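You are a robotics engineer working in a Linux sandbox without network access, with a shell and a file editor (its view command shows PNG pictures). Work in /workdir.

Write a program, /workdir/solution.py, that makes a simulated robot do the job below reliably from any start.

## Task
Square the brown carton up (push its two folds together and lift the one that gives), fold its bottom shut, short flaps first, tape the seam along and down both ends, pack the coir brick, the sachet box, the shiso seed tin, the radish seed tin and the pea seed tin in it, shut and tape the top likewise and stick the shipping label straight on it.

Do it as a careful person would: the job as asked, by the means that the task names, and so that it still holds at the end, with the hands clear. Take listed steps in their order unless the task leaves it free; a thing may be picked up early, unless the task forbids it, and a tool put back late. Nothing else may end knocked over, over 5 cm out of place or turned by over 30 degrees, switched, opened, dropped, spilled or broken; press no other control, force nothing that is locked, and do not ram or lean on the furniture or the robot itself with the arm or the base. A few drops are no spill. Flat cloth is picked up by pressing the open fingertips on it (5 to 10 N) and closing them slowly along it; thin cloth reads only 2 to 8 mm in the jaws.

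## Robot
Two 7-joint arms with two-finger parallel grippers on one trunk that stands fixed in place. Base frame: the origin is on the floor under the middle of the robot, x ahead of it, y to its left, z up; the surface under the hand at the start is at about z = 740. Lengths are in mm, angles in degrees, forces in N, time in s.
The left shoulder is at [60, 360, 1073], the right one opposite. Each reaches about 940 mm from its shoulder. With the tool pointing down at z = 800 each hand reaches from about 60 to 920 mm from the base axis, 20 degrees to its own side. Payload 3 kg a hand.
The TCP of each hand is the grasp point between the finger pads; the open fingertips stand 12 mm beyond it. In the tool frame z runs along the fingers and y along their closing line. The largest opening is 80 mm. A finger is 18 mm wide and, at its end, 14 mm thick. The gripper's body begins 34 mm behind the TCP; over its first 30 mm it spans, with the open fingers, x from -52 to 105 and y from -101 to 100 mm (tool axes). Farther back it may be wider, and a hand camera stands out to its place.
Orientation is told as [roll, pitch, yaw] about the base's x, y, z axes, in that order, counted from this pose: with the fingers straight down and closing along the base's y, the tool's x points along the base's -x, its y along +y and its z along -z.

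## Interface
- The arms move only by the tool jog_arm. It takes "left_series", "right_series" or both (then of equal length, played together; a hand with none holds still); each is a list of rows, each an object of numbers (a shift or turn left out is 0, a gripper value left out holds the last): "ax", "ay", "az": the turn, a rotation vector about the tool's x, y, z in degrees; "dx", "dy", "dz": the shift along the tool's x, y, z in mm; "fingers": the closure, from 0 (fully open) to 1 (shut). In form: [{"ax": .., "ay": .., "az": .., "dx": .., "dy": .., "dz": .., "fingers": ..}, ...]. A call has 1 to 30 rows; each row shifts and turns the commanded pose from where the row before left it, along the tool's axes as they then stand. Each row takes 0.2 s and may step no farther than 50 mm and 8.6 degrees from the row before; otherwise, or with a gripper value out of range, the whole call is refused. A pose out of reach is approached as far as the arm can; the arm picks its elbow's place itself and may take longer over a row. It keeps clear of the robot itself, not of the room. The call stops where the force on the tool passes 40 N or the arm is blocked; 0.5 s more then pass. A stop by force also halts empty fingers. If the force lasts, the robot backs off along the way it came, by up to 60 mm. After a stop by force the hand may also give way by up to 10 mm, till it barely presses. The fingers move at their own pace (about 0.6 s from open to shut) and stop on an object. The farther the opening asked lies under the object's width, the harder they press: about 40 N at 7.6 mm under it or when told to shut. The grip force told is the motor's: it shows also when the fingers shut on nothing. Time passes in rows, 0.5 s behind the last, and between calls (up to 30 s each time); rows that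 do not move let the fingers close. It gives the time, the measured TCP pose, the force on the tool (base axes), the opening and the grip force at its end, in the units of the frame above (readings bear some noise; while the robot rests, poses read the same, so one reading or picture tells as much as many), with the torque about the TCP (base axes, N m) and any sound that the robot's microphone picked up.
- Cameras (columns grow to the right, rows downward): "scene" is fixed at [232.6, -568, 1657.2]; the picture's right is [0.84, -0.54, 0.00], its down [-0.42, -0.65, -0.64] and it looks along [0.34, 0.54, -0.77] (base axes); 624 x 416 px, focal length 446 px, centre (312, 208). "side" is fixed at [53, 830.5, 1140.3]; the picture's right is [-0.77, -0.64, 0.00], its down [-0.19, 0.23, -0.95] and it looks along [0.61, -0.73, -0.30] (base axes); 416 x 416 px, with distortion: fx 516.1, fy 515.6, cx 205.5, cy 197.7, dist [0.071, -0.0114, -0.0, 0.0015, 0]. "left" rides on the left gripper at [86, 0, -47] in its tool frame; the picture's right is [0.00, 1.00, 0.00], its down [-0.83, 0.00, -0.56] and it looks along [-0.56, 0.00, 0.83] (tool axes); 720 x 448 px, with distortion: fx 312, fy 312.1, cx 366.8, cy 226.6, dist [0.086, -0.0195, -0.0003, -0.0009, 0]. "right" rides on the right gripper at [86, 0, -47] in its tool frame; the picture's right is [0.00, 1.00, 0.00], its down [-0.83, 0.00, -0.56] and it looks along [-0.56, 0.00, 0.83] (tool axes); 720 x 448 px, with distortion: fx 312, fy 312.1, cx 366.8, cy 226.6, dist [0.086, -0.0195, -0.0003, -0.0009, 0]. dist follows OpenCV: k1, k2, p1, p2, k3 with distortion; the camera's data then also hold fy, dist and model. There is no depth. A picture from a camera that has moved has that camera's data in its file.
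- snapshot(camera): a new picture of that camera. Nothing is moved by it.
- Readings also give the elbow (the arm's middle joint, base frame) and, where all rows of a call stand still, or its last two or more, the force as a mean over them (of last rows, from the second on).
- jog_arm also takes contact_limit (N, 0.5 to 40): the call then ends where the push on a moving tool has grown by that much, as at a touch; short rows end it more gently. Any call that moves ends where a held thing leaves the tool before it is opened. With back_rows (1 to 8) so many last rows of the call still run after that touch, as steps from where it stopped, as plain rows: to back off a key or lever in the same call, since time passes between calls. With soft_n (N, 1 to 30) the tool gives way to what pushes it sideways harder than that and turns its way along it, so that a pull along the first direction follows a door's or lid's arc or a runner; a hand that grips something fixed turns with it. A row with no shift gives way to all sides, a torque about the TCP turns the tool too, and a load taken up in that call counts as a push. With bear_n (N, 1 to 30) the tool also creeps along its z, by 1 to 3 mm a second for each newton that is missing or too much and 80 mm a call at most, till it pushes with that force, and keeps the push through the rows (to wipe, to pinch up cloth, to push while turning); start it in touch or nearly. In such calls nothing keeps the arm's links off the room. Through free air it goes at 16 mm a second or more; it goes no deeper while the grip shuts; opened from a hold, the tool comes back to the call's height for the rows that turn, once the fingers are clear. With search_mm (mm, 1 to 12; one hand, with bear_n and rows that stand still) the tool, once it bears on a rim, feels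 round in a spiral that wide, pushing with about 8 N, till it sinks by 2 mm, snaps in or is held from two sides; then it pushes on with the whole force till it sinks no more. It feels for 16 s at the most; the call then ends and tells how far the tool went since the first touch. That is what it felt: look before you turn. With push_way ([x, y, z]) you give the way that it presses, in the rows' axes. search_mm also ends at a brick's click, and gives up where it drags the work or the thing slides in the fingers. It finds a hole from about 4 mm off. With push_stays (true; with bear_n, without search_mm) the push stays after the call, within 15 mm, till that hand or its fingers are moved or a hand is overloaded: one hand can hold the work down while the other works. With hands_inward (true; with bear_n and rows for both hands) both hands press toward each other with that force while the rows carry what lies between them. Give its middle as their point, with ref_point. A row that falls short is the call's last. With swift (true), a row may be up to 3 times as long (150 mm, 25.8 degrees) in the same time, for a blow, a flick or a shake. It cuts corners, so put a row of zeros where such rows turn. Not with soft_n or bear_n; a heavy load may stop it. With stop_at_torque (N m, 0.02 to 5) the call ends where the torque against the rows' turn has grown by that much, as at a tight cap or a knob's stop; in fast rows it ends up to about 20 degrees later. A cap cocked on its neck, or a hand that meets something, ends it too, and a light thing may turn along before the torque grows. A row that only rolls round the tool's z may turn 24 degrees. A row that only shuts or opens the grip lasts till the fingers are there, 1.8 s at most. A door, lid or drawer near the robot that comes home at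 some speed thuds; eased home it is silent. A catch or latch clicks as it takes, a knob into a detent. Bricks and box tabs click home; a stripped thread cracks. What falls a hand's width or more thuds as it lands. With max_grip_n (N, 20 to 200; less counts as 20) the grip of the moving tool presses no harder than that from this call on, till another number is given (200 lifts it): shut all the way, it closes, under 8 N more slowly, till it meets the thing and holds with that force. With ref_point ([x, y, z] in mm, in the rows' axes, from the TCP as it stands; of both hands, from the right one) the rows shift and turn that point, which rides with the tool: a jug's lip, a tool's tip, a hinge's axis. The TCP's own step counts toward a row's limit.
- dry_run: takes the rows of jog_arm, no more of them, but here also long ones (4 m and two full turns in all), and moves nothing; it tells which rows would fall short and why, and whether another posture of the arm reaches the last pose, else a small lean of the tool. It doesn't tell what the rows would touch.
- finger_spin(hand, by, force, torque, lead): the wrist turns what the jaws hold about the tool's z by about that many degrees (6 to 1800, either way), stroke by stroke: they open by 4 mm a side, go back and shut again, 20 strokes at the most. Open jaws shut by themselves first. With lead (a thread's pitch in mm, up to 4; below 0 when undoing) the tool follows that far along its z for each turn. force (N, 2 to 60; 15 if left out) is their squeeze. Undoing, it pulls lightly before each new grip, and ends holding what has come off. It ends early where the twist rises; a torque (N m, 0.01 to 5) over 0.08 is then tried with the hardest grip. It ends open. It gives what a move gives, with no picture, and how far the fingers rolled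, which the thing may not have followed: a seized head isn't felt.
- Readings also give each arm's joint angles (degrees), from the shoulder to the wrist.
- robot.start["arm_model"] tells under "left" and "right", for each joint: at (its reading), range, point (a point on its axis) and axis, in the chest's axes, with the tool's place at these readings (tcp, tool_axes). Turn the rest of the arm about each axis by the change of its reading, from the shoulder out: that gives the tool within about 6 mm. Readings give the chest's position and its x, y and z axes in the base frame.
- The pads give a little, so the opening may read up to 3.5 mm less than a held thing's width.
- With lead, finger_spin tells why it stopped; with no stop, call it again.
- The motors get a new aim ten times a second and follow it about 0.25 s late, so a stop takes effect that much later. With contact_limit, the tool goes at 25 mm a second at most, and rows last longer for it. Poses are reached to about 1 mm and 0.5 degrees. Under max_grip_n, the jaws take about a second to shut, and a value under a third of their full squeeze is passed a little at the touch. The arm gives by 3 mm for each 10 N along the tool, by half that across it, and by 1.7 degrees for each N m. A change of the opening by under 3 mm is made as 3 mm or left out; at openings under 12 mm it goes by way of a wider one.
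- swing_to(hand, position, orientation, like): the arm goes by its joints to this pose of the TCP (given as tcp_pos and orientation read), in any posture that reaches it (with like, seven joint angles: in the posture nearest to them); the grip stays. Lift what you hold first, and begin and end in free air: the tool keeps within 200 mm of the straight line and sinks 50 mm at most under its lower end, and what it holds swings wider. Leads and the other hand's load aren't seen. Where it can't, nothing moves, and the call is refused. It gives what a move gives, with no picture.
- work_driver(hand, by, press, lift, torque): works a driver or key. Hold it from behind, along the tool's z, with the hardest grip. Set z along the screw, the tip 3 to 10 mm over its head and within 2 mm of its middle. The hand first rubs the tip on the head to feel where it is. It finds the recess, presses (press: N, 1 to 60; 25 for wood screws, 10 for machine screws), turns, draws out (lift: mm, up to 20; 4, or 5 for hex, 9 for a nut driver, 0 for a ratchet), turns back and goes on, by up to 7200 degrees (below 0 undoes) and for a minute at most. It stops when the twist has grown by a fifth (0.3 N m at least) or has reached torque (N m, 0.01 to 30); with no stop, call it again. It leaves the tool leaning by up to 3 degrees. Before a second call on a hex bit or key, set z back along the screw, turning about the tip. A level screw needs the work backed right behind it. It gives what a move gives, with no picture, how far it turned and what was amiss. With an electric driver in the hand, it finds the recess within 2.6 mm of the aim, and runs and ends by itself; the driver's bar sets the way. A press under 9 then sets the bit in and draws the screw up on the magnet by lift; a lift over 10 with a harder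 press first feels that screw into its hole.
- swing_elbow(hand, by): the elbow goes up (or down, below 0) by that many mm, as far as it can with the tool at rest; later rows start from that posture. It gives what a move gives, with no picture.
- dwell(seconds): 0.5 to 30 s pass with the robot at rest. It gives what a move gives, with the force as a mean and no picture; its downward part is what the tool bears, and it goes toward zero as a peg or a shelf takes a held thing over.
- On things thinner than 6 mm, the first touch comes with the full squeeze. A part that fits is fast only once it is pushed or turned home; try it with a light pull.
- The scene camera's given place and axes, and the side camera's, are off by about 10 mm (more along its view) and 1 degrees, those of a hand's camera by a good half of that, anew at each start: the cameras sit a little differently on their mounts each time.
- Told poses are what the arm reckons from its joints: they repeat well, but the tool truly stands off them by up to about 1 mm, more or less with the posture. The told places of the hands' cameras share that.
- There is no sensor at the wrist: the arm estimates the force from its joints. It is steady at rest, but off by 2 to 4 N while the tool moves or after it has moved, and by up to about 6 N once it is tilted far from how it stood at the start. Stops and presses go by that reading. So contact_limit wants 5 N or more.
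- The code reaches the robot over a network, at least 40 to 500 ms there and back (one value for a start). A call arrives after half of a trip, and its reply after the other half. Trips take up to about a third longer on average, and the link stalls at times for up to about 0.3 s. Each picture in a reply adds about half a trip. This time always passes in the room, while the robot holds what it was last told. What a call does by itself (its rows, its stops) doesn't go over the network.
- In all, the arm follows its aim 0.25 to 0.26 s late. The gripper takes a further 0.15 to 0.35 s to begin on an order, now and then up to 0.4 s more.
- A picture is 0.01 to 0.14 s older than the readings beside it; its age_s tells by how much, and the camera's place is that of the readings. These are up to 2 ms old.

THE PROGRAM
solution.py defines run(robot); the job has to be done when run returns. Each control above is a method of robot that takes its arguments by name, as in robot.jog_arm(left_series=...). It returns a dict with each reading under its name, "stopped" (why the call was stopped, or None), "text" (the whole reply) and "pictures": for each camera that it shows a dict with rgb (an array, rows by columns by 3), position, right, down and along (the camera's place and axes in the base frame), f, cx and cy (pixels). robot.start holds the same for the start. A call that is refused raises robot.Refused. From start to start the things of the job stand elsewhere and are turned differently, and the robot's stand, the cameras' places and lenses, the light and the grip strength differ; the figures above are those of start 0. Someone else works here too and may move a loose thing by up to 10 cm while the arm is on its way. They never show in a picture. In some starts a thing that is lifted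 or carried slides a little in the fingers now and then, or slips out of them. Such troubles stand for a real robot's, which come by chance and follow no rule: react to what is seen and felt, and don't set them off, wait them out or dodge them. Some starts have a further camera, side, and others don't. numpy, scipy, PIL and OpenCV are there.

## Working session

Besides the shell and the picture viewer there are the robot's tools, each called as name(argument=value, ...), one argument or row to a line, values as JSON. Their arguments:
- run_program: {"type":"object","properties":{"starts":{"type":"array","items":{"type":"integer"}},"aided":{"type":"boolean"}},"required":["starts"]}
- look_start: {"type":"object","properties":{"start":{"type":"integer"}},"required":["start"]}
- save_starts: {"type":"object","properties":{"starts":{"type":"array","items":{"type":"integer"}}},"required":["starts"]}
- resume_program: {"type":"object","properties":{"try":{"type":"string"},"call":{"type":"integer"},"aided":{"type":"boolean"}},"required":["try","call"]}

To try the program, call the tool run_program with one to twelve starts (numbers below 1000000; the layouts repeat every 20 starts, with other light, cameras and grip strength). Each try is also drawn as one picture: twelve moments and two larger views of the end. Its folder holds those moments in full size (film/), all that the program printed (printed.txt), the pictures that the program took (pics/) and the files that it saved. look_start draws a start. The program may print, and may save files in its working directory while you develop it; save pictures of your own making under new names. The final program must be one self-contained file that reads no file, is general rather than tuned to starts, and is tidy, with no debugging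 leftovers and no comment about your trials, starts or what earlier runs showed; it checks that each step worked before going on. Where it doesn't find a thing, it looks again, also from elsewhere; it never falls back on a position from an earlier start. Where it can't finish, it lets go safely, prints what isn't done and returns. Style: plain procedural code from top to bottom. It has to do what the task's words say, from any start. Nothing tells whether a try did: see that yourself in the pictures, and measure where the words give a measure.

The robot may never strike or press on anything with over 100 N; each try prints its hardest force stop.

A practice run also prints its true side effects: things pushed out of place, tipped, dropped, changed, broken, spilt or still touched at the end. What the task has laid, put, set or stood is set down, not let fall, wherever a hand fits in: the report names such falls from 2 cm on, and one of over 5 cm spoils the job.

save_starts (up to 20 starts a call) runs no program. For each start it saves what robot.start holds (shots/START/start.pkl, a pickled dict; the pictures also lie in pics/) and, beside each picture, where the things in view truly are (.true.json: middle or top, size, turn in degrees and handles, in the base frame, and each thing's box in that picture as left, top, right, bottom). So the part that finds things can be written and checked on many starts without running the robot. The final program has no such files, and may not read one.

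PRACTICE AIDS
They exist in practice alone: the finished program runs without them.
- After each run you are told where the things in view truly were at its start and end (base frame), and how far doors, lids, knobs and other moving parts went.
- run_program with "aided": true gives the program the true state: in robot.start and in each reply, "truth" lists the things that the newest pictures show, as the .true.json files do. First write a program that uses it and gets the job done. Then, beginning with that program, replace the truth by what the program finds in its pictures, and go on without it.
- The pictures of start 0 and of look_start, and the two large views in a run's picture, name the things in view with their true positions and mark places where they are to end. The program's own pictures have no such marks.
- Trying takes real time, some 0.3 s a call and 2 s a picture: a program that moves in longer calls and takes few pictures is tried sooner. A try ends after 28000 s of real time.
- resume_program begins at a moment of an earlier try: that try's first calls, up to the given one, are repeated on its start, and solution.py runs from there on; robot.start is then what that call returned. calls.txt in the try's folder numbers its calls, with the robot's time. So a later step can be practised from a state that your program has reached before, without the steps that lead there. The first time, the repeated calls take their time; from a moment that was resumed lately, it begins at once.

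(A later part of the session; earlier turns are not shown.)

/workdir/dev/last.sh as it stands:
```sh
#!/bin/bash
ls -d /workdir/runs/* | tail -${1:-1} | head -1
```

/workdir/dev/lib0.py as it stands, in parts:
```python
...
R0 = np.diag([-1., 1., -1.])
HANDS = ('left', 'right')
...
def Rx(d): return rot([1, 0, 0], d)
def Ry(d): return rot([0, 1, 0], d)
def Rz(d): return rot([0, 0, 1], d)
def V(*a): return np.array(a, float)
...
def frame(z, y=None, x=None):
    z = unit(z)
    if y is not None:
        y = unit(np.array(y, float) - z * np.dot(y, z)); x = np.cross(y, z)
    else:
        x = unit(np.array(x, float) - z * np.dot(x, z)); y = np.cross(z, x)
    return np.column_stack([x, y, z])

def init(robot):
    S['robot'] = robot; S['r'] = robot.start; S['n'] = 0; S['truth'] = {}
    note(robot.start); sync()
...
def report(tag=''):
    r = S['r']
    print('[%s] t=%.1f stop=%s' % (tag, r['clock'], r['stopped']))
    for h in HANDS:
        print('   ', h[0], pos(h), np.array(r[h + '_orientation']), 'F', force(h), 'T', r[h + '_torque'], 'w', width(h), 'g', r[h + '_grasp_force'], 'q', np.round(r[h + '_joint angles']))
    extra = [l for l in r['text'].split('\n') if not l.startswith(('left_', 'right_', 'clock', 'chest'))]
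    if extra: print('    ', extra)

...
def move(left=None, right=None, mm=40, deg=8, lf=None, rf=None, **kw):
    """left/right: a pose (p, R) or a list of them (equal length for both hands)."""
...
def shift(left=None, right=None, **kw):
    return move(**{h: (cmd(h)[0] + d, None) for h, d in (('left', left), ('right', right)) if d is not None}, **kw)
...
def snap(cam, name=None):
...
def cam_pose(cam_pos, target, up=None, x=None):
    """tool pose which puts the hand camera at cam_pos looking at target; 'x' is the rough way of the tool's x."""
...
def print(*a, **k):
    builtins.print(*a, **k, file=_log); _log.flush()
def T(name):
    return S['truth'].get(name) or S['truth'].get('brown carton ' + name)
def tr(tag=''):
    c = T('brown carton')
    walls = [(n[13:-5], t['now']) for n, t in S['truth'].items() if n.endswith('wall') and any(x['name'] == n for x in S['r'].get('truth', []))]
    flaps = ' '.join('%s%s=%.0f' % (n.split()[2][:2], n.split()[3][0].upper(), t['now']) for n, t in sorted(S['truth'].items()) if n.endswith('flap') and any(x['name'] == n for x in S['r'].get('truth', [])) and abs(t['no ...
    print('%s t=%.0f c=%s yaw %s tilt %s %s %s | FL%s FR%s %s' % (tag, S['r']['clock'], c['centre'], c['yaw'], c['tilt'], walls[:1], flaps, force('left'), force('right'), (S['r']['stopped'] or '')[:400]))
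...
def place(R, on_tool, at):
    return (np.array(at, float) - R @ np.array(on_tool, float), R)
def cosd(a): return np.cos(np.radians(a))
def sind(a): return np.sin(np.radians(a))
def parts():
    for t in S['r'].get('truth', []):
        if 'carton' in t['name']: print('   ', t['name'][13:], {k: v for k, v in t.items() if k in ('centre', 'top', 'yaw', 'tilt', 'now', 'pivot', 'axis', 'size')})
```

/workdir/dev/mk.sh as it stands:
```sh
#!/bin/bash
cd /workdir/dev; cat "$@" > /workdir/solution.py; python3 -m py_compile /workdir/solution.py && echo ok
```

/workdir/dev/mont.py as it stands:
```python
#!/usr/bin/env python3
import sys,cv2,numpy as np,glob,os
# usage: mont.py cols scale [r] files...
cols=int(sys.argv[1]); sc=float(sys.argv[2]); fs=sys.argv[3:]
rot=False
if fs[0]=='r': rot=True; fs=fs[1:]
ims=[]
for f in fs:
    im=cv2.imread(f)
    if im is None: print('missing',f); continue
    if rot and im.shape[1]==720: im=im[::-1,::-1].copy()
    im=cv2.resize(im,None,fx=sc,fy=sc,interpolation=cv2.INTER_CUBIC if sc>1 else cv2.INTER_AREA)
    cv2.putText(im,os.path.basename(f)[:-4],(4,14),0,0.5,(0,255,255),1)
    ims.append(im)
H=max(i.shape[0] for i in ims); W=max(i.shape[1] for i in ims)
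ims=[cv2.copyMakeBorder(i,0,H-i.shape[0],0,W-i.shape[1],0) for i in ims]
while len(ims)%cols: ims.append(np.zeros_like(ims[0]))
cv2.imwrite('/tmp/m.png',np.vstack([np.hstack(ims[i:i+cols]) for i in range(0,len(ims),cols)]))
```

```bash
cd $(/workdir/dev/last.sh); cat log.txt; ../../dev/mont.py 2 0.7 side1.png r0.png r1.png r2.png
```

```text
pushed t=8 c=[560.0, 105.0, 742.0] yaw -90.0 tilt 0 [('back', 178.0)]  | FL[ 0.2 28.5  3. ] FR[ -1.1 -26.9   3.9] 
th 5 t=10 c=[560.0, 104.0, 750.0] yaw -90.0 tilt 4 [('back', 174.3)]  | FL[-0.6 26.6  0.5] FR[ -0.4 -27.1   0.2] 
th 12 t=12 c=[560.0, 102.0, 763.0] yaw -90.0 tilt 11 [('back', 167.4)]  | FL[ 1.6 17.   1.5] FR[  0.3 -18.4  -2.1] 
th 20 t=14 c=[560.0, 99.0, 777.0] yaw -90.0 tilt 19 [('back', 158.9)]  | FL[ 0.8 10.6  1.9] FR[  1.1 -10.6  -2.3] 
th 30 t=16 c=[560.0, 115.0, 794.0] yaw -90.0 tilt 28 [('back', 149.4)]  | FL[2.4 6.4 1.3] FR[-0.3 -8.2 -2. ] 
th 40 t=18 c=[560.0, 129.0, 809.0] yaw -90.0 tilt 38 [('back', 139.7)]  | FL[0.9 5.4 2.3] FR[ 0.6 -6.8 -2.7] 
th 50 t=20 c=[560.0, 139.0, 823.0] yaw -90.0 tilt 47 [('back', 132.1)]  | FL[-0.2  6.   4.8] FR[-0.1 -6.5 -3. ] 
th 60 t=22 c=[560.0, 137.0, 826.0] yaw -90.0 tilt 48 [('back', 131.9)]  | FL[0.6 1.5 2. ] FR[-0.5 -2.9  0.3] stopped in row 4 (right hand): the force on the tool passed its limit at 40 N (the readings are from after the stop); the commanded pose is now the measured one
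th 70 t=24 c=[560.0, 133.0, 829.0] yaw -90.0 tilt 51 [('back', 129.8)]  | FL[0.8 2.1 1.8] FR[ 0.3 -4.3  0.9] stopped in row 4 (right hand): the force on the tool passed its limit at 40 N (the readings are from after the stop); the commanded pose is now the measured one
th 80 t=27 c=[561.0, 111.0, 843.0] yaw -90.0 tilt 66 [('back', 114.1)]  | FL[-3.1 26.4 23.2] FR[ -6.3 -31.5  13.6] 
th 88 t=28 c=[562.0, 110.0, 844.0] yaw -90.0 tilt 66 [('back', 113.6)]  | FL[0.3 5.9 4.5] FR[ 0.4 -4.8  6.3] stopped in row 3 (left hand): the force on the tool passed its limit at 40 N (the readings are from after the stop); the commanded pose is now the measured one
[bear] t=31.4  l [563.1 156.4 959.7] [ -0.1  20.8 -90. ] F[-0.4  7.7  9.1] T[0.15, 0.17, -0.09] w48.1 g0 | r [ 562.8 -109.8  765.7] [-0.6 -1.2 89.4] F[-0.9 -5.7  6.6] T[0.71, 0.09, -0.06] w48.1 g0
     ['stops so far: 3, the hardest at 40 N']
[ 0.1 -0.7  0. ]
 t=31 c=[562.0, 110.0, 844.0] yaw -90.0 tilt 67 [('back', 113.4)]  | FL[-0.4  7.7  9.1] FR[-0.9 -5.7  6.6] 
right out t=33 c=[562.0, 109.0, 844.0] yaw -90.0 tilt 67 [('back', 113.5)]  | FL[2.2 4.5 6.9] FR[-0.9 -0.8  1.3] 
right out t=34 c=[562.0, 102.0, 842.0] yaw -90.0 tilt 63 [('back', 117.3)]  | FL[1.2 1.8 2.5] FR[-0.2 -0.3 -0.9] 
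right away t=37 c=[563.0, 122.0, 742.0] yaw -90.0 tilt 0 [('back', 160.7)]  | FL[ 0.  -0.2  1.8] FR[-0.1  0.   1. ] 
th 100 t=45 c=[563.0, 122.0, 742.0] yaw -90.0 tilt 0 [('back', 160.7)]  | FL[0.4 0.9 0.7] FR[-0.8  2.4  0.8] 
[ -0.4  -2.5 -17.1]
th 110 t=47 c=[563.0, 122.0, 742.0] yaw -90.0 tilt 0 [('back', 160.7)]  | FL[ 1.  -0.1  1.7] FR[-0.7  2.5  0.8] 
[ -0.3  -2.4 -19.6]
th 120 t=50 c=[563.0, 122.0, 742.0] yaw -90.0 tilt 0 [('back', 160.7)]  | FL[0.  0.7 1.8] FR[-0.8  2.7  1.2] 
[ -0.2  -2.5 -18.6]
th 130 t=52 c=[563.0, 122.0, 742.0] yaw -90.0 tilt 0 [('back', 160.7)]  | FL[0.3 0.6 1.7] FR[-0.9  2.6  1.1] 
[  0.   -2.7 -13.8]
th 120 t=54 c=[563.0, 122.0, 742.0] yaw -90.0 tilt 0 [('back', 160.7)]  | FL[2.2 0.  0.6] FR[-0.7  2.5  1.3] 
[  0.2  -2.8 -27.1]
th 110 t=56 c=[563.0, 122.0, 742.0] yaw -90.0 tilt 0 [('back', 160.7)]  | FL[0.6 0.2 1.2] FR[-0.9  2.6  1.1] 
[ -0.2  -2.  -36.5]
th 100 t=58 c=[563.0, 122.0, 742.0] yaw -90.0 tilt 0 [('back', 160.7)]  | FL[0.3 0.3 1.5] FR[-0.7  2.7  1.2] 
[ -0.2  -2.7 -45.4]
th 90 t=60 c=[563.0, 122.0, 742.0] yaw -90.0 tilt 0 [('back', 160.7)]  | FL[ 0.9 -1.8  1.1] FR[-0.9  2.7  1. ] 
[ -0.3  -2.4 -50.5]
th 80 t=62 c=[563.0, 122.0, 742.0] yaw -90.0 tilt 0 [('back', 160.7)]  | FL[ 1.2 -0.5  2.1] FR[-0.6  2.8  1. ] 
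[ -0.2  -2.9 -54.5]
up t=65 c=[563.0, 122.0, 742.0] yaw -90.0 tilt 0 [('back', 160.7)]  | FL[ 1.3 -0.5  1. ] FR[-0.6  2.9  0.9] 
free t=66 c=[563.0, 122.0, 742.0] yaw -90.0 tilt 0 [('back', 160.7)]  | FL[ 1.  -0.8  0.7] FR[-1.   2.4  0.6] 
     {'centre': [563.0, 122.0, 742.0], 'size': [220.0, 101.0, 4.0], 'yaw': -90.0, 'tilt': 0}
    inside {'top': [518.0, 123.0, 819.0], 'size': [208.0, 138.0], 'yaw': -90.0}
    right bottom flap {'centre': [477.0, -59.0, 767.0], 'axis': [0.01, 0.94, -0.33], 'pivot': [515.0, -59.0, 767.0], 'now': 0.1}
    back bottom flap {'centre': [473.0, -19.0, 795.0], 'axis': [-0.01, -1.0, 0.0], 'pivot': [511.0, -19.0, 795.0], 'now': -0.0}
    left wall {'centre': [563.0, 162.0, 770.0], 'axis': [-1.0, 0.01, 0.0], 'pivot': [562.0, 91.0, 793.0], 'now': 19.3}
    left bottom flap {'centre': [478.0, 163.0, 770.0], 'axis': [-0.01, -0.94, 0.33], 'pivot': [516.0, 162.0, 770.0], 'now': 0.1}
    left top flap {'centre': [648.0, 162.0, 770.0], 'axis': [0.01, 0.94, -0.33], 'pivot': [610.0, 162.0, 770.0], 'now': 0.1}
    right wall {'centre': [562.0, -59.0, 767.0], 'axis': [-1.0, 0.01, 0.0], 'pivot': [562.0, 12.0, 743.0], 'now': 19.3}
    back wall {'centre': [562.0, -19.0, 795.0], 'axis': [-1.0, 0.01, 0.0], 'pivot': [561.0, -129.0, 793.0], 'now': 160.7}
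    front bottom flap {'centre': [474.0, 123.0, 742.0], 'axis': [0.01, 1.0, 0.0], 'pivot': [512.0, 123.0, 742.0], 'now': -0.0}
```

View /tmp/m.png

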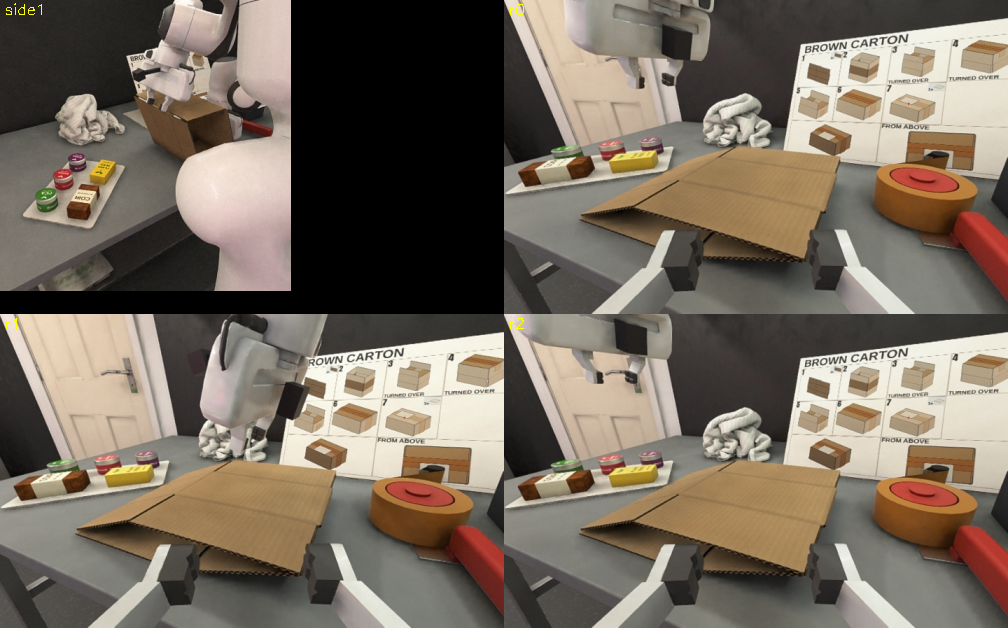

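```bash
cd /workdir/dev; cat > sq0.py <<'EOF'
def frames():
    global C, o, W
    c = T('brown carton')
    C = Rz(c['yaw'] + 90); o = V(c['centre'][0], c['centre'][1], 740)
    W = lambda x, y, z: o + C @ V(x, y, z)
def folds(phi, psi, by, bz, tl, tr_, sq):
    e = 3 * sind((phi + psi) / 2) - 1
    A = W(0, by + 220 * cosd(phi) + e - sq, bz + 220 * sind(phi))
    D = W(0, by - 150 * cosd(psi) - e + sq, bz + 150 * sind(psi))
    return place(C @ Rx(tl) @ Rz(-90) @ R0, V(-9, 0, 5), A), place(C @ Rx(tr_) @ Rz(90) @ R0, V(-9, 0, 5), D)
def opening(th):
    phi = np.interp(th, [2, 12, 25, 45, 135], [2, 11, 20, 30, 85]); psi = th - phi + np.interp(th, [2, 12], [0, 0])
    by = -110 + np.interp(th, [20, 60], [0, 125])
    bz = np.interp(th, [2, 12, 25], [8, 8, 16])
    sq = np.interp(th, [0, 6, 12, 20, 30, 45], [11, 11, 7, 4, 3, 2])
    return folds(phi, psi, by, bz, min(np.interp(th, [20, 70], [0, 12]), 44 - psi), max(-3, phi - 44), sq)
def both(poses, **kw):
    return move(left=[p[0] for p in poses], right=[p[1] for p in poses], **kw)
EOF
cat > e15.py <<'EOF'
def run(robot):
    init(robot); frames()
    both([folds(0.5, 0.5, -110, 150, 0, -3, -8)], lf=0.4, rf=0.4)
    both([folds(0.5, 0.5, -110, 8, 0, -3, -8)], mm=25)
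    snap('scene')
    both([folds(0.5, 0.5, -110, 8, 0, -3, 11)], mm=3); tr('pushed')
    last = 2
    for th in (6, 12, 20, 30, 45, 60, 75, 90, 105, 120, 135):
        a = np.linspace(last, th, 4)[1:]; last = th
        both([opening(t) for t in a], mm=8); tr('th %d' % th)
        if th in (90, 135): snap('side', 'side%d' % th); snap('scene')
    report()
    for phi, psi, bz in ((84, 40, 14), (82, 30, 12), (80, 20, 9), (78, 10, 6)):
        both([folds(phi, psi, 15, bz, min(15, 44 - psi), phi - 45, 0)], mm=6); tr('back %d' % (phi + psi))
    snap('side', 'side2'); snap('scene')
    shift(left=C @ V(0, 30, 10), mm=5); tr('left away')
    shift(left=C @ V(0, 60, 60), right=C @ V(0, -10, 10)); shift(right=C @ V(0, -100, 150)); tr('free')
    move(right=cam_pose(W(-280, -260, 200), W(0, -60, 100), x=[0, 0, 1])); snap('right', 'r0'); tr(); parts()
EOF
./mk.sh lib0.py sq0.py e15.py
```

```text
ok
```

run_program(
  starts=[16],
  aided=true,
)

```text
start 16: the program ran to its end; ended at 55 s after 30 calls; force stops 0; side effects: none; picture: runs/020_start16/film.png
truly, at the start (base frame, mm): brown carton middle [560.0, 105.0, 742.0], turned -90.0 degrees; coir brick middle [514.0, 429.0, 763.0], turned 44.0 degrees; brown carton inside top [515.0, 105.0, 818.0], turned -90.0 degrees; sachet box middle [606.0, 323.0, 761.0], turned 37.0 degrees; shiso seed tin middle [691.0, 368.0, 766.0], turned 33.0 degrees; radish seed tin middle [631.0, 438.0, 766.0], turned 43.0 degrees; pea seed tin middle [571.0, 507.0, 766.0], turned 53.0 degrees; shipping label middle [622.0, -400.0, 815.0], turned -90.0 degrees; brown carton back bottom flap middle [471.0, -45.0, 751.0], turned to 0.0 degrees (shut 90.0, open 0.0); brown carton right bottom flap middle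 [475.0, -80.0, 744.0], turned to -0.0 degrees (shut 90.0, open 0.0); brown carton back wall middle [560.0, -45.0, 751.0], turned to 178.0 degrees (shut 90.0, open 0.0); brown carton right wall middle [560.0, -80.0, 744.0], turned to 2.0 degrees (shut 90.0, open 0.0); picking board middle [595.0, 406.0, 743.0], turned 41.0 degrees; brown carton back top flap middle [649.0, -45.0, 751.0], turned to 0.0 degrees (shut 90.0, open 0.0); brown carton right top flap middle [645.0, -80.0, 744.0], turned to -0.0 degrees (shut 90.0, open 0.0); brown carton front bottom flap middle [471.0, 105.0, 742.0], turned to 0.0 degrees (shut 90.0, open 0.0)
truly, at the end (base frame, mm): brown carton middle [559.0, 175.0, 852.0], turned -90.0 degrees; coir brick middle [514.0, 429.0, 763.0], turned 44.0 degrees; sachet box middle [606.0, 323.0, 761.0], turned 37.0 degrees; shiso seed tin middle [691.0, 368.0, 766.0], turned 33.0 degrees; radish seed tin middle [631.0, 438.0, 766.0], turned 43.0 degrees; pea seed tin middle [571.0, 507.0, 766.0], turned 53.0 degrees; shipping label middle [622.0, -400.0, 815.0], turned -90.0 degrees; brown carton left wall middle [559.0, 116.0, 962.0], turned to 80.4 degrees (shut 90.0, open 0.0); brown carton back bottom flap middle [470.0, 21.0, 852.0], turned to 0.0 degrees (shut 90.0, open 0.0); brown carton left top flap middle [644.0, 116.0, 962.0], turned to 0.0 degrees (shut 90.0, open 0.0); brown carton left bottom flap middle [474.0, 116.0, 962.0], turned to 0.0 degrees (shut 90.0, open 0.0); brown carton front top flap middle [648.0, 175.0, 852.0], turned to 0.0 degrees (shut 90.0, open 0.0); brown carton front bottom flap middle [470.0, 175.0, 852.0], turned to 0.1 degrees (shut 90.0, open 0.0); brown carton back wall middle [559.0, 21.0, 852.0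], turned to 99.6 degrees (shut 90.0, open 0.0); brown carton right bottom flap middle [474.0, 80.0, 742.0], turned to 0.1 degrees (shut 90.0, open 0.0); brown carton right wall middle [559.0, 80.0, 742.0], turned to 80.4 degrees (shut 90.0, open 0.0)
truly, parts that move: brown carton back bottom flap turns from 90 (shut) to 0 (open) degrees: 0 at the start, 0 to 0 on the way, 0 at the end; brown carton right bottom flap turns from 90 (shut) to 0 (open) degrees: -0 at the start, -0 to 0.1 on the way, 0.1 at the end; brown carton back wall turns from 90 (shut) to 0 (open) degrees: 178 at the start, 45 to 178 on the way, 99.6 at the end; brown carton right wall turns from 90 (shut) to 0 (open) degrees: 2 at the start, 2 to 135 on the way, 80.4 at the end; brown carton back top flap turns from 90 (shut) to 0 (open) degrees: 0 at the start, 0 to 0 on the way, 0 at the end; brown carton right top flap turns from 90 (shut) to 0 (open) degrees: -0 at the start, -0 to -0 on the way, -0 at the end; brown carton front bottom flap turns from 90 (shut) to 0 (open) degrees: 0 at the start, 0 to 0.1 on the way, 0.1 at the end; brown carton left wall turns from 90 (shut) to 0 (open) degrees: 2 at the start, 2 to 135 on the way, 80.4 at the end
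```

```bash
cd $(/workdir/dev/last.sh); cat log.txt; ../../dev/mont.py 4 0.7 side90.png side135.png side2.png r0.png
```

```text
pushed t=8 c=[561.0, 105.0, 742.0] yaw -90.0 tilt 0 [('back', 178.0)]  | FL[ 1.4 26.1  2.2] FR[ -0.6 -26.4   4.9] 
th 6 t=10 c=[560.0, 104.0, 751.0] yaw -90.0 tilt 5 [('back', 173.8)]  | FL[ 0.5 26.   0.2] FR[ -0.5 -25.9   1.6] 
th 12 t=11 c=[560.0, 103.0, 762.0] yaw -90.0 tilt 11 [('back', 167.9)]  | FL[ 1.8 16.7  1.4] FR[ -0.3 -17.9  -2. ] 
th 20 t=13 c=[560.0, 100.0, 775.0] yaw -90.0 tilt 17 [('back', 156.3)]  | FL[0.7 8.8 0.3] FR[ 0.9 -9.2 -2.3] 
th 30 t=15 c=[560.0, 128.0, 788.0] yaw -90.0 tilt 24 [('back', 145.7)]  | FL[1.4 2.2 0.4] FR[-0.1 -5.5 -0.8] 
th 45 t=18 c=[560.0, 169.0, 803.0] yaw -90.0 tilt 30 [('back', 133.2)]  | FL[0.2 1.5 0.9] FR[-0.5 -4.2 -0.5] 
th 60 t=21 c=[560.0, 206.0, 817.0] yaw -90.0 tilt 40 [('back', 117.3)]  | FL[0.9 1.8 1.3] FR[ 0.  -2.5 -1.8] 
th 75 t=23 c=[559.0, 194.0, 830.0] yaw -90.0 tilt 49 [('back', 102.6)]  | FL[ 0.9  1.8 -0.4] FR[ 0.1 -1.9 -0.7] 
th 90 t=25 c=[559.0, 180.0, 841.0] yaw -91.0 tilt 58 [('back', 87.5)]  | FL[0.5 2.3 1.2] FR[ 0.2 -2.  -0.8] 
th 105 t=28 c=[559.0, 164.0, 849.0] yaw -91.0 tilt 67 [('back', 72.3)]  | FL[ 1.   2.5 -0.3] FR[-1.1 -1.4 -0.9] 
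th 120 t=30 c=[560.0, 147.0, 855.0] yaw -90.0 tilt 76 [('back', 56.9)]  | FL[0.9 1.9 1.6] FR[ 0.  -1.9 -0.7] 
th 135 t=32 c=[561.0, 132.0, 862.0] yaw -91.0 tilt 85 [('back', 45.0)]  | FL[0.3 9.2 8.6] FR[-0.2 -7.8 -5.8] 
[] t=32.3 stop=None
    l [561.2 151.  982.9] [  0.   -6.2 -89.9] F [0.3 9.2 8.6] T [0.03, 0.2, -0.03] w 48.1 g 0.6 q [  9.   4.  12. 128.   7.  46. -73.]
    r [560.9   9.3 865.6] [  0.  -40.8  89.9] F [-0.2 -7.8 -5.8] T [-0.11, -0.04, 0.01] w 47.8 g 0.1 q [ -14.   38.   50.  123.   37.   15. -101.]
     ["left joints allow a turn about the tool's z of: [130.0, -190.0]", "right joints allow a turn about the tool's z of: [240.0, -180.0]"]
back 124 t=35 c=[560.0, 135.0, 855.0] yaw -94.0 tilt 85 [('back', 54.5)]  | FL[ 0.  -0.2  0.9] FR[-0.8 -0.5  1.8] 
back 112 t=37 c=[559.0, 156.0, 853.0] yaw 89.0 tilt 90 [('back', 89.7)]  | FL[ 0.9 -0.2  3.9] FR[-0.8  0.1  2.8] 
back 100 t=39 c=[559.0, 159.0, 853.0] yaw -90.0 tilt 89 [('back', 91.4)]  | FL[-0.5 -0.4 12.3] FR[ 0.6 -0.4  1.8] 
back 88 t=41 c=[559.0, 163.0, 853.0] yaw -91.0 tilt 87 [('back', 93.2)]  | FL[-2.9 -0.5 20.2] FR[-0.9  0.7  1.3] 
left away t=44 c=[559.0, 175.0, 852.0] yaw -90.0 tilt 80 [('back', 99.6)]  | FL[1.4 0.2 1.3] FR[-0.9  0.7  1.3] 
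free t=48 c=[559.0, 175.0, 852.0] yaw -90.0 tilt 80 [('back', 99.6)]  | FL[ 1.7 -0.9 -0.2] FR[0.7 0.  0.5] 
 t=55 c=[559.0, 175.0, 852.0] yaw -90.0 tilt 80 [('back', 99.6)]  | FL[ 1.1 -0.6  0.5] FR[-1.1  1.5  1.6] 
     {'centre': [559.0, 175.0, 852.0], 'size': [220.0, 101.0, 4.0], 'yaw': -90.0, 'tilt': 80}
    inside {'top': [514.0, 99.0, 864.0], 'size': [208.0, 138.0], 'yaw': -90.0}
    left wall {'centre': [559.0, 116.0, 962.0], 'axis': [-1.0, 0.0, 0.0], 'pivot': [559.0, 41.0, 961.0], 'now': 80.4}
    back bottom flap {'centre': [470.0, 21.0, 852.0], 'axis': [0.0, -0.17, -0.99], 'pivot': [508.0, 21.0, 852.0], 'now': 0.0}
    left top flap {'centre': [644.0, 116.0, 962.0], 'axis': [0.0, 1.0, 0.0], 'pivot': [606.0, 116.0, 962.0], 'now': 0.0}
    left bottom flap {'centre': [474.0, 116.0, 962.0], 'axis': [0.0, -1.0, 0.0], 'pivot': [512.0, 116.0, 962.0], 'now': 0.0}
    front top flap {'centre': [648.0, 175.0, 852.0], 'axis': [0.0, -0.17, -0.99], 'pivot': [610.0, 175.0, 852.0], 'now': 0.0}
    front bottom flap {'centre': [470.0, 175.0, 852.0], 'axis': [0.0, 0.17, 0.99], 'pivot': [508.0, 175.0, 852.0], 'now': 0.1}
    back wall {'centre': [559.0, 21.0, 852.0], 'axis': [-1.0, 0.0, 0.0], 'pivot': [559.0, 5.0, 744.0], 'now': 99.6}
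    right bottom flap {'centre': [474.0, 80.0, 742.0], 'axis': [0.0, 1.0, 0.0], 'pivot': [512.0, 80.0, 742.0], 'now': 0.1}
```

View /tmp/m.png

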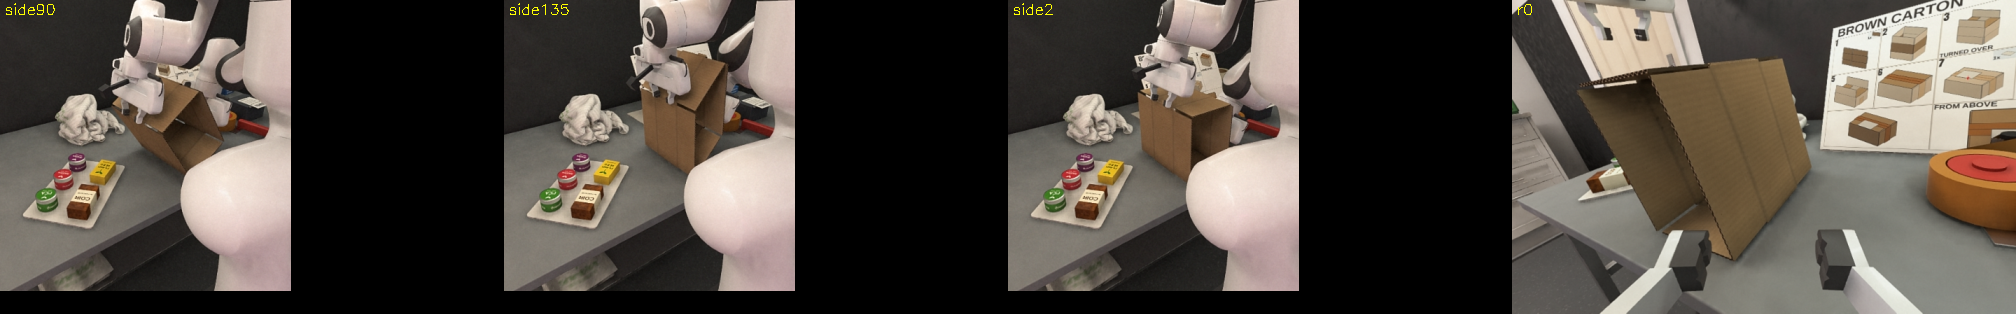

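```bash
cd /workdir/dev; python3 - <<'EOF'
import pickle, numpy as np, json, glob
np.set_printoptions(precision=1, suppress=True, linewidth=200)
s=pickle.load(open('../shots/0/start.pkl','rb'))
print(s['arm_model'])
for k in range(20):
    T={}
    for f in glob.glob('../shots/%d/pics/*.true.json'%k):
        for t in json.load(open(f))['things']: T[t['name']]=t
    s=pickle.load(open('../shots/%d/start.pkl'%k,'rb'))
    g=lambda n: (T[n]['centre'][:2],T[n]['yaw']) if n in T else None
    print(k,g('brown carton'),'gun',g('red tape gun'),'lab',g('shipping label'),'board',g('picking board'), s['chest position'] if 'chest position' in s else '')
EOF
```

```text
{'left': {'at': [-3.09, -7.46, -0.4, 133.67, -0.15, 53.88, -3.5], 'range': [[-164.0, 164.0], [-99.0, 99.0], [-164.0, 164.0], [6.0, 174.0], [-164.0, 164.0], [-33.0, 179.0], [-209.0, 119.0]], 'point': [[60.0, 360.0, 0.0], [60.0, 360.0, 0.0], [19.0, 357.8, 313.3], [100.7, 362.8, 324.0], [458.6, 384.5, 163.8], [458.6, 384.5, 163.8], [546.3, 389.8, 56.6]], 'axis': [[0.0, 0.0, -1.0], [-0.054, 0.9985, 0.0], [0.1296, 0.007, -0.9915], [-0.0609, 0.9981, -0.0009], [-0.8054, -0.0486, 0.5907], [-0.0594, 0.9982, 0.0012], [0.0016, -0.0012, 1.0]], 'slides': [False, False, False, False, False, False, False], 'tcp': [546.1, 389.9, -43.4], 'tool_axes': [[-1.0, 0.0016, 0.0016], [0.0016, 1.0, 0.0011], [-0.0016, 0.0012, -1.0]]}, 'right': {'at': [35.59, -13.14, 5.63, 136.64, 1.54, 56.43, 40.22], 'range': [[-164.0, 164.0], [-99.0, 99.0], [-164.0, 164.0], [6.0, 174.0], [-164.0, 164.0], [-33.0, 179.0], [-209.0, 119.0]], 'point': [[60.0, -360.0, 0.0], [60.0, -360.0, 0.0], [1.6, -401.8, 307.7], [61.9, -348.7, 326.4], [339.6, -110.9, 182.8], [339.6, -110.9, 182.8], [406.8, -54.0, 75.9]], 'axis': [[0.0, 0.0, 1.0], [-0.582, 0.8132, 0.0], [-0.1848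, -0.1323, 0.9738], [-0.6569, 0.7537, -0.0223], [0.6362, 0.5382, -0.5528], [-0.6458, 0.7635, 0.0001], [0.0001, 0.0002, -1.0]], 'slides': [False, False, False, False, False, False, False], 'tcp': [406.8, -54.0, -24.1], 'tool_axes': [[-1.0, -0.0001, -0.0001], [-0.0001, 1.0, 0.0002], [0.0001, 0.0002, -1.0]]}}
0 ([589.0, 55.0], -93.0) gun None lab ([639.0, -457.0], -101.0) board ([626.0, 369.0], 32.0) [0.0, -0.1, 1072.9]
1 ([456.0, 78.0], -90.0) gun None lab ([512.0, -456.0], -99.0) board ([534.0, 398.0], -81.0) [-0.2, -0.1, 1073.2]
2 ([405.0, 29.0], -69.0) gun ([500.0, -290.0], 13.0) lab ([523.0, -452.0], -92.0) board ([527.0, 363.0], -156.0) [-0.0, -0.1, 1073.1]
3 ([587.0, 50.0], -88.0) gun None lab ([662.0, -518.0], -82.0) board None [-0.0, 0.2, 1073.0]
4 ([483.0, 106.0], -70.0) gun None lab ([533.0, -408.0], -92.0) board None [0.0, 0.2, 1072.9]
5 ([425.0, 116.0], -59.0) gun ([498.0, -236.0], 11.0) lab ([483.0, -409.0], -90.0) board ([502.0, 422.0], 74.0) [0.0, -0.0, 1073.0]
6 ([610.0, 135.0], -86.0) gun None lab ([649.0, -406.0], -95.0) board ([641.0, 431.0], 7.0) [-0.1, 0.0, 1072.9]
7 ([410.0, 105.0], -90.0) gun None lab ([472.0, -400.0], -90.0) board ([465.0, 443.0], 73.0) [0.2, 0.0, 1072.8]
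8 ([560.0, 5.0], -90.0) gun None lab ([622.0, -500.0], -90.0) board ([557.0, 309.0], -90.0) [0.0, -0.1, 1073.0]
9 ([460.0, -45.0], -90.0) gun None lab ([522.0, -550.0], -90.0) board None [-0.0, 0.1, 1073.3]
10 ([648.0, 204.0], -78.0) gun ([620.0, -154.0], 10.0) lab ([700.0, -362.0], -85.0) board None [0.1, 0.2, 1072.9]
11 ([582.0, 53.0], -95.0) gun ([607.0, -323.0], 13.0) lab ([660.0, -506.0], -94.0) board ([645.0, 305.0], 95.0) [0.0, 0.1, 1073.1]
12 ([537.0, -24.0], -80.0) gun None lab ([622.0, -550.0], -90.0) board ([635.0, 309.0], -39.0) [-0.1, -0.0, 1072.9]
13 ([401.0, 47.0], -98.0) gun None lab ([488.0, -461.0], -94.0) board ([471.0, 361.0], 31.0) [0.1, -0.1, 1072.9]
14 ([580.0, 84.0], -65.0) gun None lab ([672.0, -456.0], -99.0) board ([625.0, 401.0], 29.0) [0.0, -0.1, 1073.1]
15 ([503.0, 77.0], -94.0) gun None lab ([621.0, -471.0], -79.0) board ([616.0, 399.0], -171.0) [0.0, -0.1, 1073.1]
16 ([560.0, 105.0], -90.0) gun None lab ([622.0, -400.0], -90.0) board ([595.0, 406.0], 41.0) [0.0, -0.1, 1073.0]
17 None gun ([490.0, -287.0], 9.0) lab ([550.0, -454.0], -94.0) board ([466.0, 354.0], -170.0) [-0.0, -0.0, 1073.0]
18 ([545.0, 11.0], -68.0) gun ([601.0, -327.0], 9.0) lab ([621.0, -508.0], -85.0) board None [0.1, 0.0, 1073.0]
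19 ([481.0, 61.0], -89.0) gun None lab ([572.0, -450.0], -90.0) board ([574.0, 374.0], 41.0) [0.0, 0.0, 1073.0]
```

```bash
cd /workdir/dev; cat > kin.py <<'EOF'
import numpy as np, pickle
from scipy.spatial.transform import Rotation as Rot
from scipy.optimize import least_squares
np.set_printoptions(precision=0, suppress=True, linewidth=200)
_s = pickle.load(open('/workdir/shots/0/start.pkl', 'rb'))
M = _s['arm_model']; CH = np.array([0, 0, 1073.])
exec(open('/workdir/dev/lib0.py').read().split('def init')[0])
np.set_printoptions(precision=0)
def cosd(a): return np.cos(np.radians(a))
def sind(a): return np.sin(np.radians(a))
def place(R, on_tool, at): return (np.array(at, float) - R @ np.array(on_tool, float), R)
def fk(h, q, joints=False):
    m = M[h]; R = np.eye(3); t = np.zeros(3); pts = []; axes = []
    for i in range(7):
        a = np.array(m['axis'][i]); p = np.array(m['point'][i]); a = a / np.linalg.norm(a)
        pts.append(R @ p + t + CH); axes.append(R @ a)
        Ri = Rot.from_rotvec(a * np.radians(q[i] - m['at'][i])).as_matrix()
        t = t + R @ (p - Ri @ p); R = R @ Ri
    out = (R @ np.array(m['tcp']) + t + CH, R @ np.array(m['tool_axes']).T)
    return (out, pts, axes) if joints else out
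RNG = np.array(M['left']['range']); MID = np.array([0, 0, 0, 110, 0, 60, -45.])
def ik(h, pose, q0, pull=0.02, it=60):
    q = np.array(q0, float)
    for k in range(it):
        (p, R), pts, axes = fk(h, q, True)
        e = np.concatenate([(pose[0] - p) / 300, Rot.from_matrix(pose[1] @ R.T).as_rotvec()])
        J = np.array([np.concatenate([np.cross(a, p - c) / 300, a]) for a, c in zip(axes, pts)]).T
        Jp = J.T @ np.linalg.inv(J @ J.T + 1e-4 * np.eye(6))
        u = (q - RNG.mean(1)) / (RNG[:, 1] - RNG[:, 0]) * 2
        g = -pull * (np.radians(q - MID) * np.array([.3, .3, 1, 0, .1, 0, 0]) + 20 * u ** 9) * (k < it - 8)
        dq = Jp @ e + (np.eye(7) - Jp @ J) @ g
        q = np.clip(q + np.degrees(np.clip(dq, -.3, .3)), RNG[:, 0], RNG[:, 1])
    p, R = fk(h, q)
    return q, np.linalg.norm(p - pose[0]) + 5 * np.degrees(np.linalg.norm(Rot.from_matrix(pose[1] @ R.T).as_rotvec()))
def between(a, b, t):
    return (a[0] + (b[0] - a[0]) * t, a[1] @ Rot.from_rotvec(Rot.from_matrix(a[1].T @ b[1]).as_rotvec() * t).as_matrix())
def track(h, poses, q0=None, show=True, tag=''):
    q = np.array(M['left']['at']) if q0 is None else q0
    cur = fk(h, q); out = []
    for pose in poses:
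        ang = np.degrees(np.linalg.norm(Rot.from_matrix(cur[1].T @ pose[1]).as_rotvec()))
        n = max(1, int(max(ang / 15, np.linalg.norm(pose[0] - cur[0]) / 80)))
        for k in range(1, n + 1): q, e = ik(h, between(cur, pose, k / n), q, it=14 if k < n else 30)
        cur = pose; out.append((q, e))
        if show:
            pts = fk(h, q, True)[1]
            print(tag, h[0], q, 'err %.0f' % e, 'margin %.0f' % np.minimum(q - RNG[:, 0], RNG[:, 1] - q).min(), 'elbow', pts[3], 'wrist', pts[4])
    return out
EOF
cat > k1.py <<'EOF'
from kin import *
def clamp(h, c, roll, tilt):
    s = 1 if h == 'left' else -1
    R = Ry(roll) @ frame(V(0, -s * cosd(tilt), -sind(tilt)), x=V(0, 0, -1))   # camera down at roll 0
    return (c + V(0, s * 90, 0), R)
for c in (V(420, 0, 865), V(620, 100, 865), V(500, -100, 865)):
    print(c)
    for h in HANDS:
        s = 1 if h == 'left' else -1
        pre = [(c + V(0, s * 200, 150), Rz(-s * 90) @ R0), clamp(h, c, 0, 30)]
        q = track(h, pre)[-1][0]
        track(h, [clamp(h, c, r, 10) for r in (-45, -90, -135, -180)], q, tag='neg')
        track(h, [clamp(h, c, r, 10) for r in (45, 90, 135, 180)], q, tag='pos')
EOF
python3 k1.py
```

```text
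[420.   0. 865.]
 l [ 19. -23.   5. 151.   2.  52. -68.] err 0 margin 23 elbow [  13.  368. 1396.] wrist [ 338.  233. 1222.]
 l [  36.   11.  -14.  149.  100.   57. -156.] err 0 margin 25 elbow [ 183.  295. 1369.] wrist [ 384.  229. 1038.]
neg l [  58.   27.  -42.  152.  118.   95. -209.] err 9 margin 0 elbow [ 211.  222. 1327.] wrist [374. 281. 975.]
neg l [  98.   72.  -60.  158.  164.  132. -209.] err 118 margin 0 elbow [  87.   40. 1132.] wrist [315. 282. 924.]
neg l [ 105.   77.  -54.  163.  164.  132. -209.] err 462 margin 0 elbow [  39.   35. 1095.] wrist [271. 291. 908.]
neg l [ 164.   91.  -17.  174.  164.   58. -209.] err 868 margin 0 elbow [-235.  250.  987.] wrist [136. 318. 879.]
pos l [  20.   24.   -8.  143.   94.   85. -121.] err 0 margin 31 elbow [ 254.  303. 1329.] wrist [424. 286. 975.]
pos l [ 13.  29.  -4. 139.  90.  92. -78.] err 0 margin 35 elbow [ 280.  314. 1310.] wrist [438. 297. 951.]
pos l [  8.  33.   0. 139.  92.  97. -37.] err 0 margin 35 elbow [ 298.  326. 1294.] wrist [434. 306. 926.]
pos l [  5.  33.   3. 142.  98.  98.   4.] err 0 margin 32 elbow [ 302.  336. 1291.] wrist [413. 309. 915.]
 r [ 19. -23.   5. 151.   2.  52. -68.] err 0 margin 23 elbow [  13. -368. 1396.] wrist [ 338. -233. 1222.]
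 r [  36.   11.  -14.  149.  100.   57. -156.] err 0 margin 25 elbow [ 183. -295. 1369.] wrist [ 384. -229. 1038.]
neg r [  58.   27.  -42.  152.  118.   95. -209.] err 8 margin 0 elbow [ 211. -221. 1327.] wrist [ 374. -281.  975.]
neg r [  98.   72.  -60.  158.  164.  132. -209.] err 118 margin 0 elbow [  87.  -40. 1132.] wrist [ 315. -282.  924.]
neg r [ 105.   77.  -54.  163.  164.  132. -209.] err 462 margin 0 elbow [  39.  -35. 1095.] wrist [ 271. -291.  908.]
neg r [ 164.   99.  -21.  174.  164.   64. -209.] err 826 margin 0 elbow [-220. -249.  947.] wrist [ 163. -315.  893.]
pos r [  20.   24.   -8.  143.   94.   85. -121.] err 0 margin 31 elbow [ 254. -303. 1329.] wrist [ 423. -286.  975.]
pos r [ 13.  29.  -4. 139.  90.  92. -78.] err 0 margin 35 elbow [ 280. -313. 1310.] wrist [ 438. -297.  951.]
pos r [  8.  33.   0. 139.  92.  97. -37.] err 0 margin 35 elbow [ 298. -326. 1294.] wrist [ 434. -306.  926.]
pos r [  5.  33.   3. 142.  98.  98.   4.] err 0 margin 32 elbow [ 302. -336. 1291.] wrist [ 413. -309.  915.]
[620. 100. 865.]
 l [  4.   6.   3. 120.  -0.  54. -84.] err 0 margin 54 elbow [ 175.  349. 1379.] wrist [ 533.  310. 1222.]
 l [  -8.   30.   12.  118.   70.   59. -141.] err 0 margin 56 elbow [ 289.  375. 1305.] wrist [ 565.  335. 1028.]
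neg l [ -19.   38.   18.  117.   84.   72. -199.] err 0 margin 10 elbow [ 311.  420. 1273.] wrist [557. 379. 969.]
neg l [ -71.   91.   70.  124.   18.   30. -209.] err 26 margin 0 elbow [ 237.  632. 1038.] wrist [512. 381. 915.]
neg l [ -82.   99.   72.  123.  -27.   34. -209.] err 208 margin 0 elbow [181. 654. 998.] wrist [506. 453. 908.]
neg l [ -95.   99.   70.  126.  -48.   38. -209.] err 480 margin 0 elbow [112. 673. 996.] wrist [463. 524. 900.]
pos l [ -11.   42.    9.  107.   73.   85. -103.] err 0 margin 57 elbow [ 331.  400. 1252.] wrist [599. 390. 965.]
pos l [ -9.  47.   6. 103.  75.  94. -59.] err 0 margin 52 elbow [ 345.  398. 1229.] wrist [612. 402. 941.]
pos l [ -9.  49.   5. 103.  80.  99. -17.] err 0 margin 50 elbow [ 351.  400. 1216.] wrist [605. 409. 916.]
pos l [ -9.  48.   4. 107.  87.  99.  25.] err 0 margin 51 elbow [ 348.  400. 1222.] wrist [583. 408. 908.]
 r [ 15.  15.  11. 107.  -3.  58. -63.] err 0 margin 67 elbow [ 211. -304. 1357.] wrist [ 542. -140. 1222.]
 r [  -5.   41.   34.  109.   72.   36. -133.] err 0 margin 58 elbow [ 322. -338. 1266.] wrist [ 556. -139. 1021.]
neg r [  -4.   44.   27.  110.   99.   57. -201.] err 0 margin 8 elbow [ 335. -343. 1248.] wrist [ 560. -180.  970.]
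neg r [  79.   77.  -62.  117.  164.  111. -209.] err 40 margin 0 elbow [ 191.  -63. 1109.] wrist [ 511. -181.  913.]
neg r [  88.   90.  -65.  122.  164.  112. -209.] err 372 margin 0 elbow [ 144.  -47. 1037.] wrist [ 475. -192.  884.]
neg r [ 109.   99.  -63.  136.  164.   96. -209.] err 685 margin 0 elbow [ 28. -47. 987.] wrist [ 382. -174.  874.]
pos r [  -5.   49.   26.  102.   81.   64. -101.] err 0 margin 50 elbow [ 348. -346. 1226.] wrist [ 595. -191.  963.]
pos r [ -1.  52.  20.  98.  83.  76. -57.] err 0 margin 47 elbow [ 356. -335. 1209.] wrist [ 609. -202.  939.]
pos r [  1.  53.  17.  98.  91.  82. -16.] err 0 margin 46 elbow [ 360. -330. 1199.] wrist [ 604. -208.  916.]
pos r [  1.  52.  17. 102.  99.  82.  24.] err 0 margin 47 elbow [ 357. -329. 1205.] wrist [ 584. -208.  908.]
[ 500. -100.  865.]
 l [ 20.  -2.  11. 130.   1.  52. -60.] err 0 margin 44 elbow [ 118.  323. 1392.] wrist [ 424.  144. 1222.]
 l [  13.   24.   18.  128.   98.   44. -149.] err 0 margin 46 elbow [ 250.  290. 1329.] wrist [ 454.  132. 1034.]
neg l [  44.   30.  -19.  133.  123.   81. -205.] err 0 margin 4 elbow [ 242.  221. 1306.] wrist [445. 180. 972.]
neg l [  96.   71.  -61.  138.  164.  114. -209.] err 89 margin 0 elbow [  99.   43. 1140.] wrist [393. 182. 919.]
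neg l [ 108.   84.  -60.  145.  164.  113. -209.] err 427 margin 0 elbow [  32.   35. 1068.] wrist [346. 196. 896.]
neg l [ 164.   99.  -31.  165.  164.   66. -209.] err 838 margin 0 elbow [-218.  236.  954.] wrist [163. 250. 860.]
pos l [   7.   34.   16.  124.   96.   71. -113.] err 0 margin 50 elbow [ 298.  309. 1291.] wrist [492. 188. 972.]
pos l [  6.  38.  14. 121.  94.  79. -70.] err 0 margin 53 elbow [ 315.  312. 1272.] wrist [506. 199. 948.]
pos l [  5.  41.  14. 121.  98.  85. -29.] err 0 margin 53 elbow [ 326.  315. 1257.] wrist [502. 207. 923.]
pos l [  4.  42.  16. 125. 105.  86.  12.] err 0 margin 49 elbow [ 327.  320. 1257.] wrist [482. 209. 914.]
 r [  8. -14.  -0. 143.  -0.  51. -82.] err 0 margin 31 elbow [  66. -360. 1400.] wrist [ 413. -312. 1222.]
 r [  10.   16.   -6.  139.   81.   63. -153.] err 0 margin 35 elbow [ 227. -338. 1353.] wrist [ 459. -330. 1036.]
neg r [   4.   26.   -7.  139.   94.   85. -209.] err 4 margin 0 elbow [ 271. -356. 1322.] wrist [ 452. -380.  974.]
neg r [  76.   85.  -64.  146.  164.  146. -209.] err 68 margin 0 elbow [ 207.  -69. 1065.] wrist [ 393. -381.  917.]
neg r [  79.   90.  -59.  148.  164.  151. -209.] err 394 margin 0 elbow [ 191.  -64. 1028.] wrist [ 365. -387.  887.]
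neg r [  83.   94.  -54.  152.  164.  153. -209.] err 712 margin 0 elbow [ 165.  -59. 1003.] wrist [ 326. -393.  874.]
pos r [   0.   30.   -4.  130.   79.   89. -115.] err 0 margin 44 elbow [ 289. -365. 1306.] wrist [ 495. -387.  973.]
pos r [ -2.  35.  -3. 126.  77.  96. -72.] err 0 margin 48 elbow [ 308. -373. 1285.] wrist [ 509. -398.  949.]
pos r [ -4.  38.  -2. 126.  80. 101. -30.] err 0 margin 48 elbow [ 320. -382. 1270.] wrist [ 503. -407.  924.]
pos r [ -6.  38.  -1. 129.  86. 102.  13.] err 0 margin 45 elbow [ 319. -387. 1271.] wrist [ 481. -409.  914.]
```

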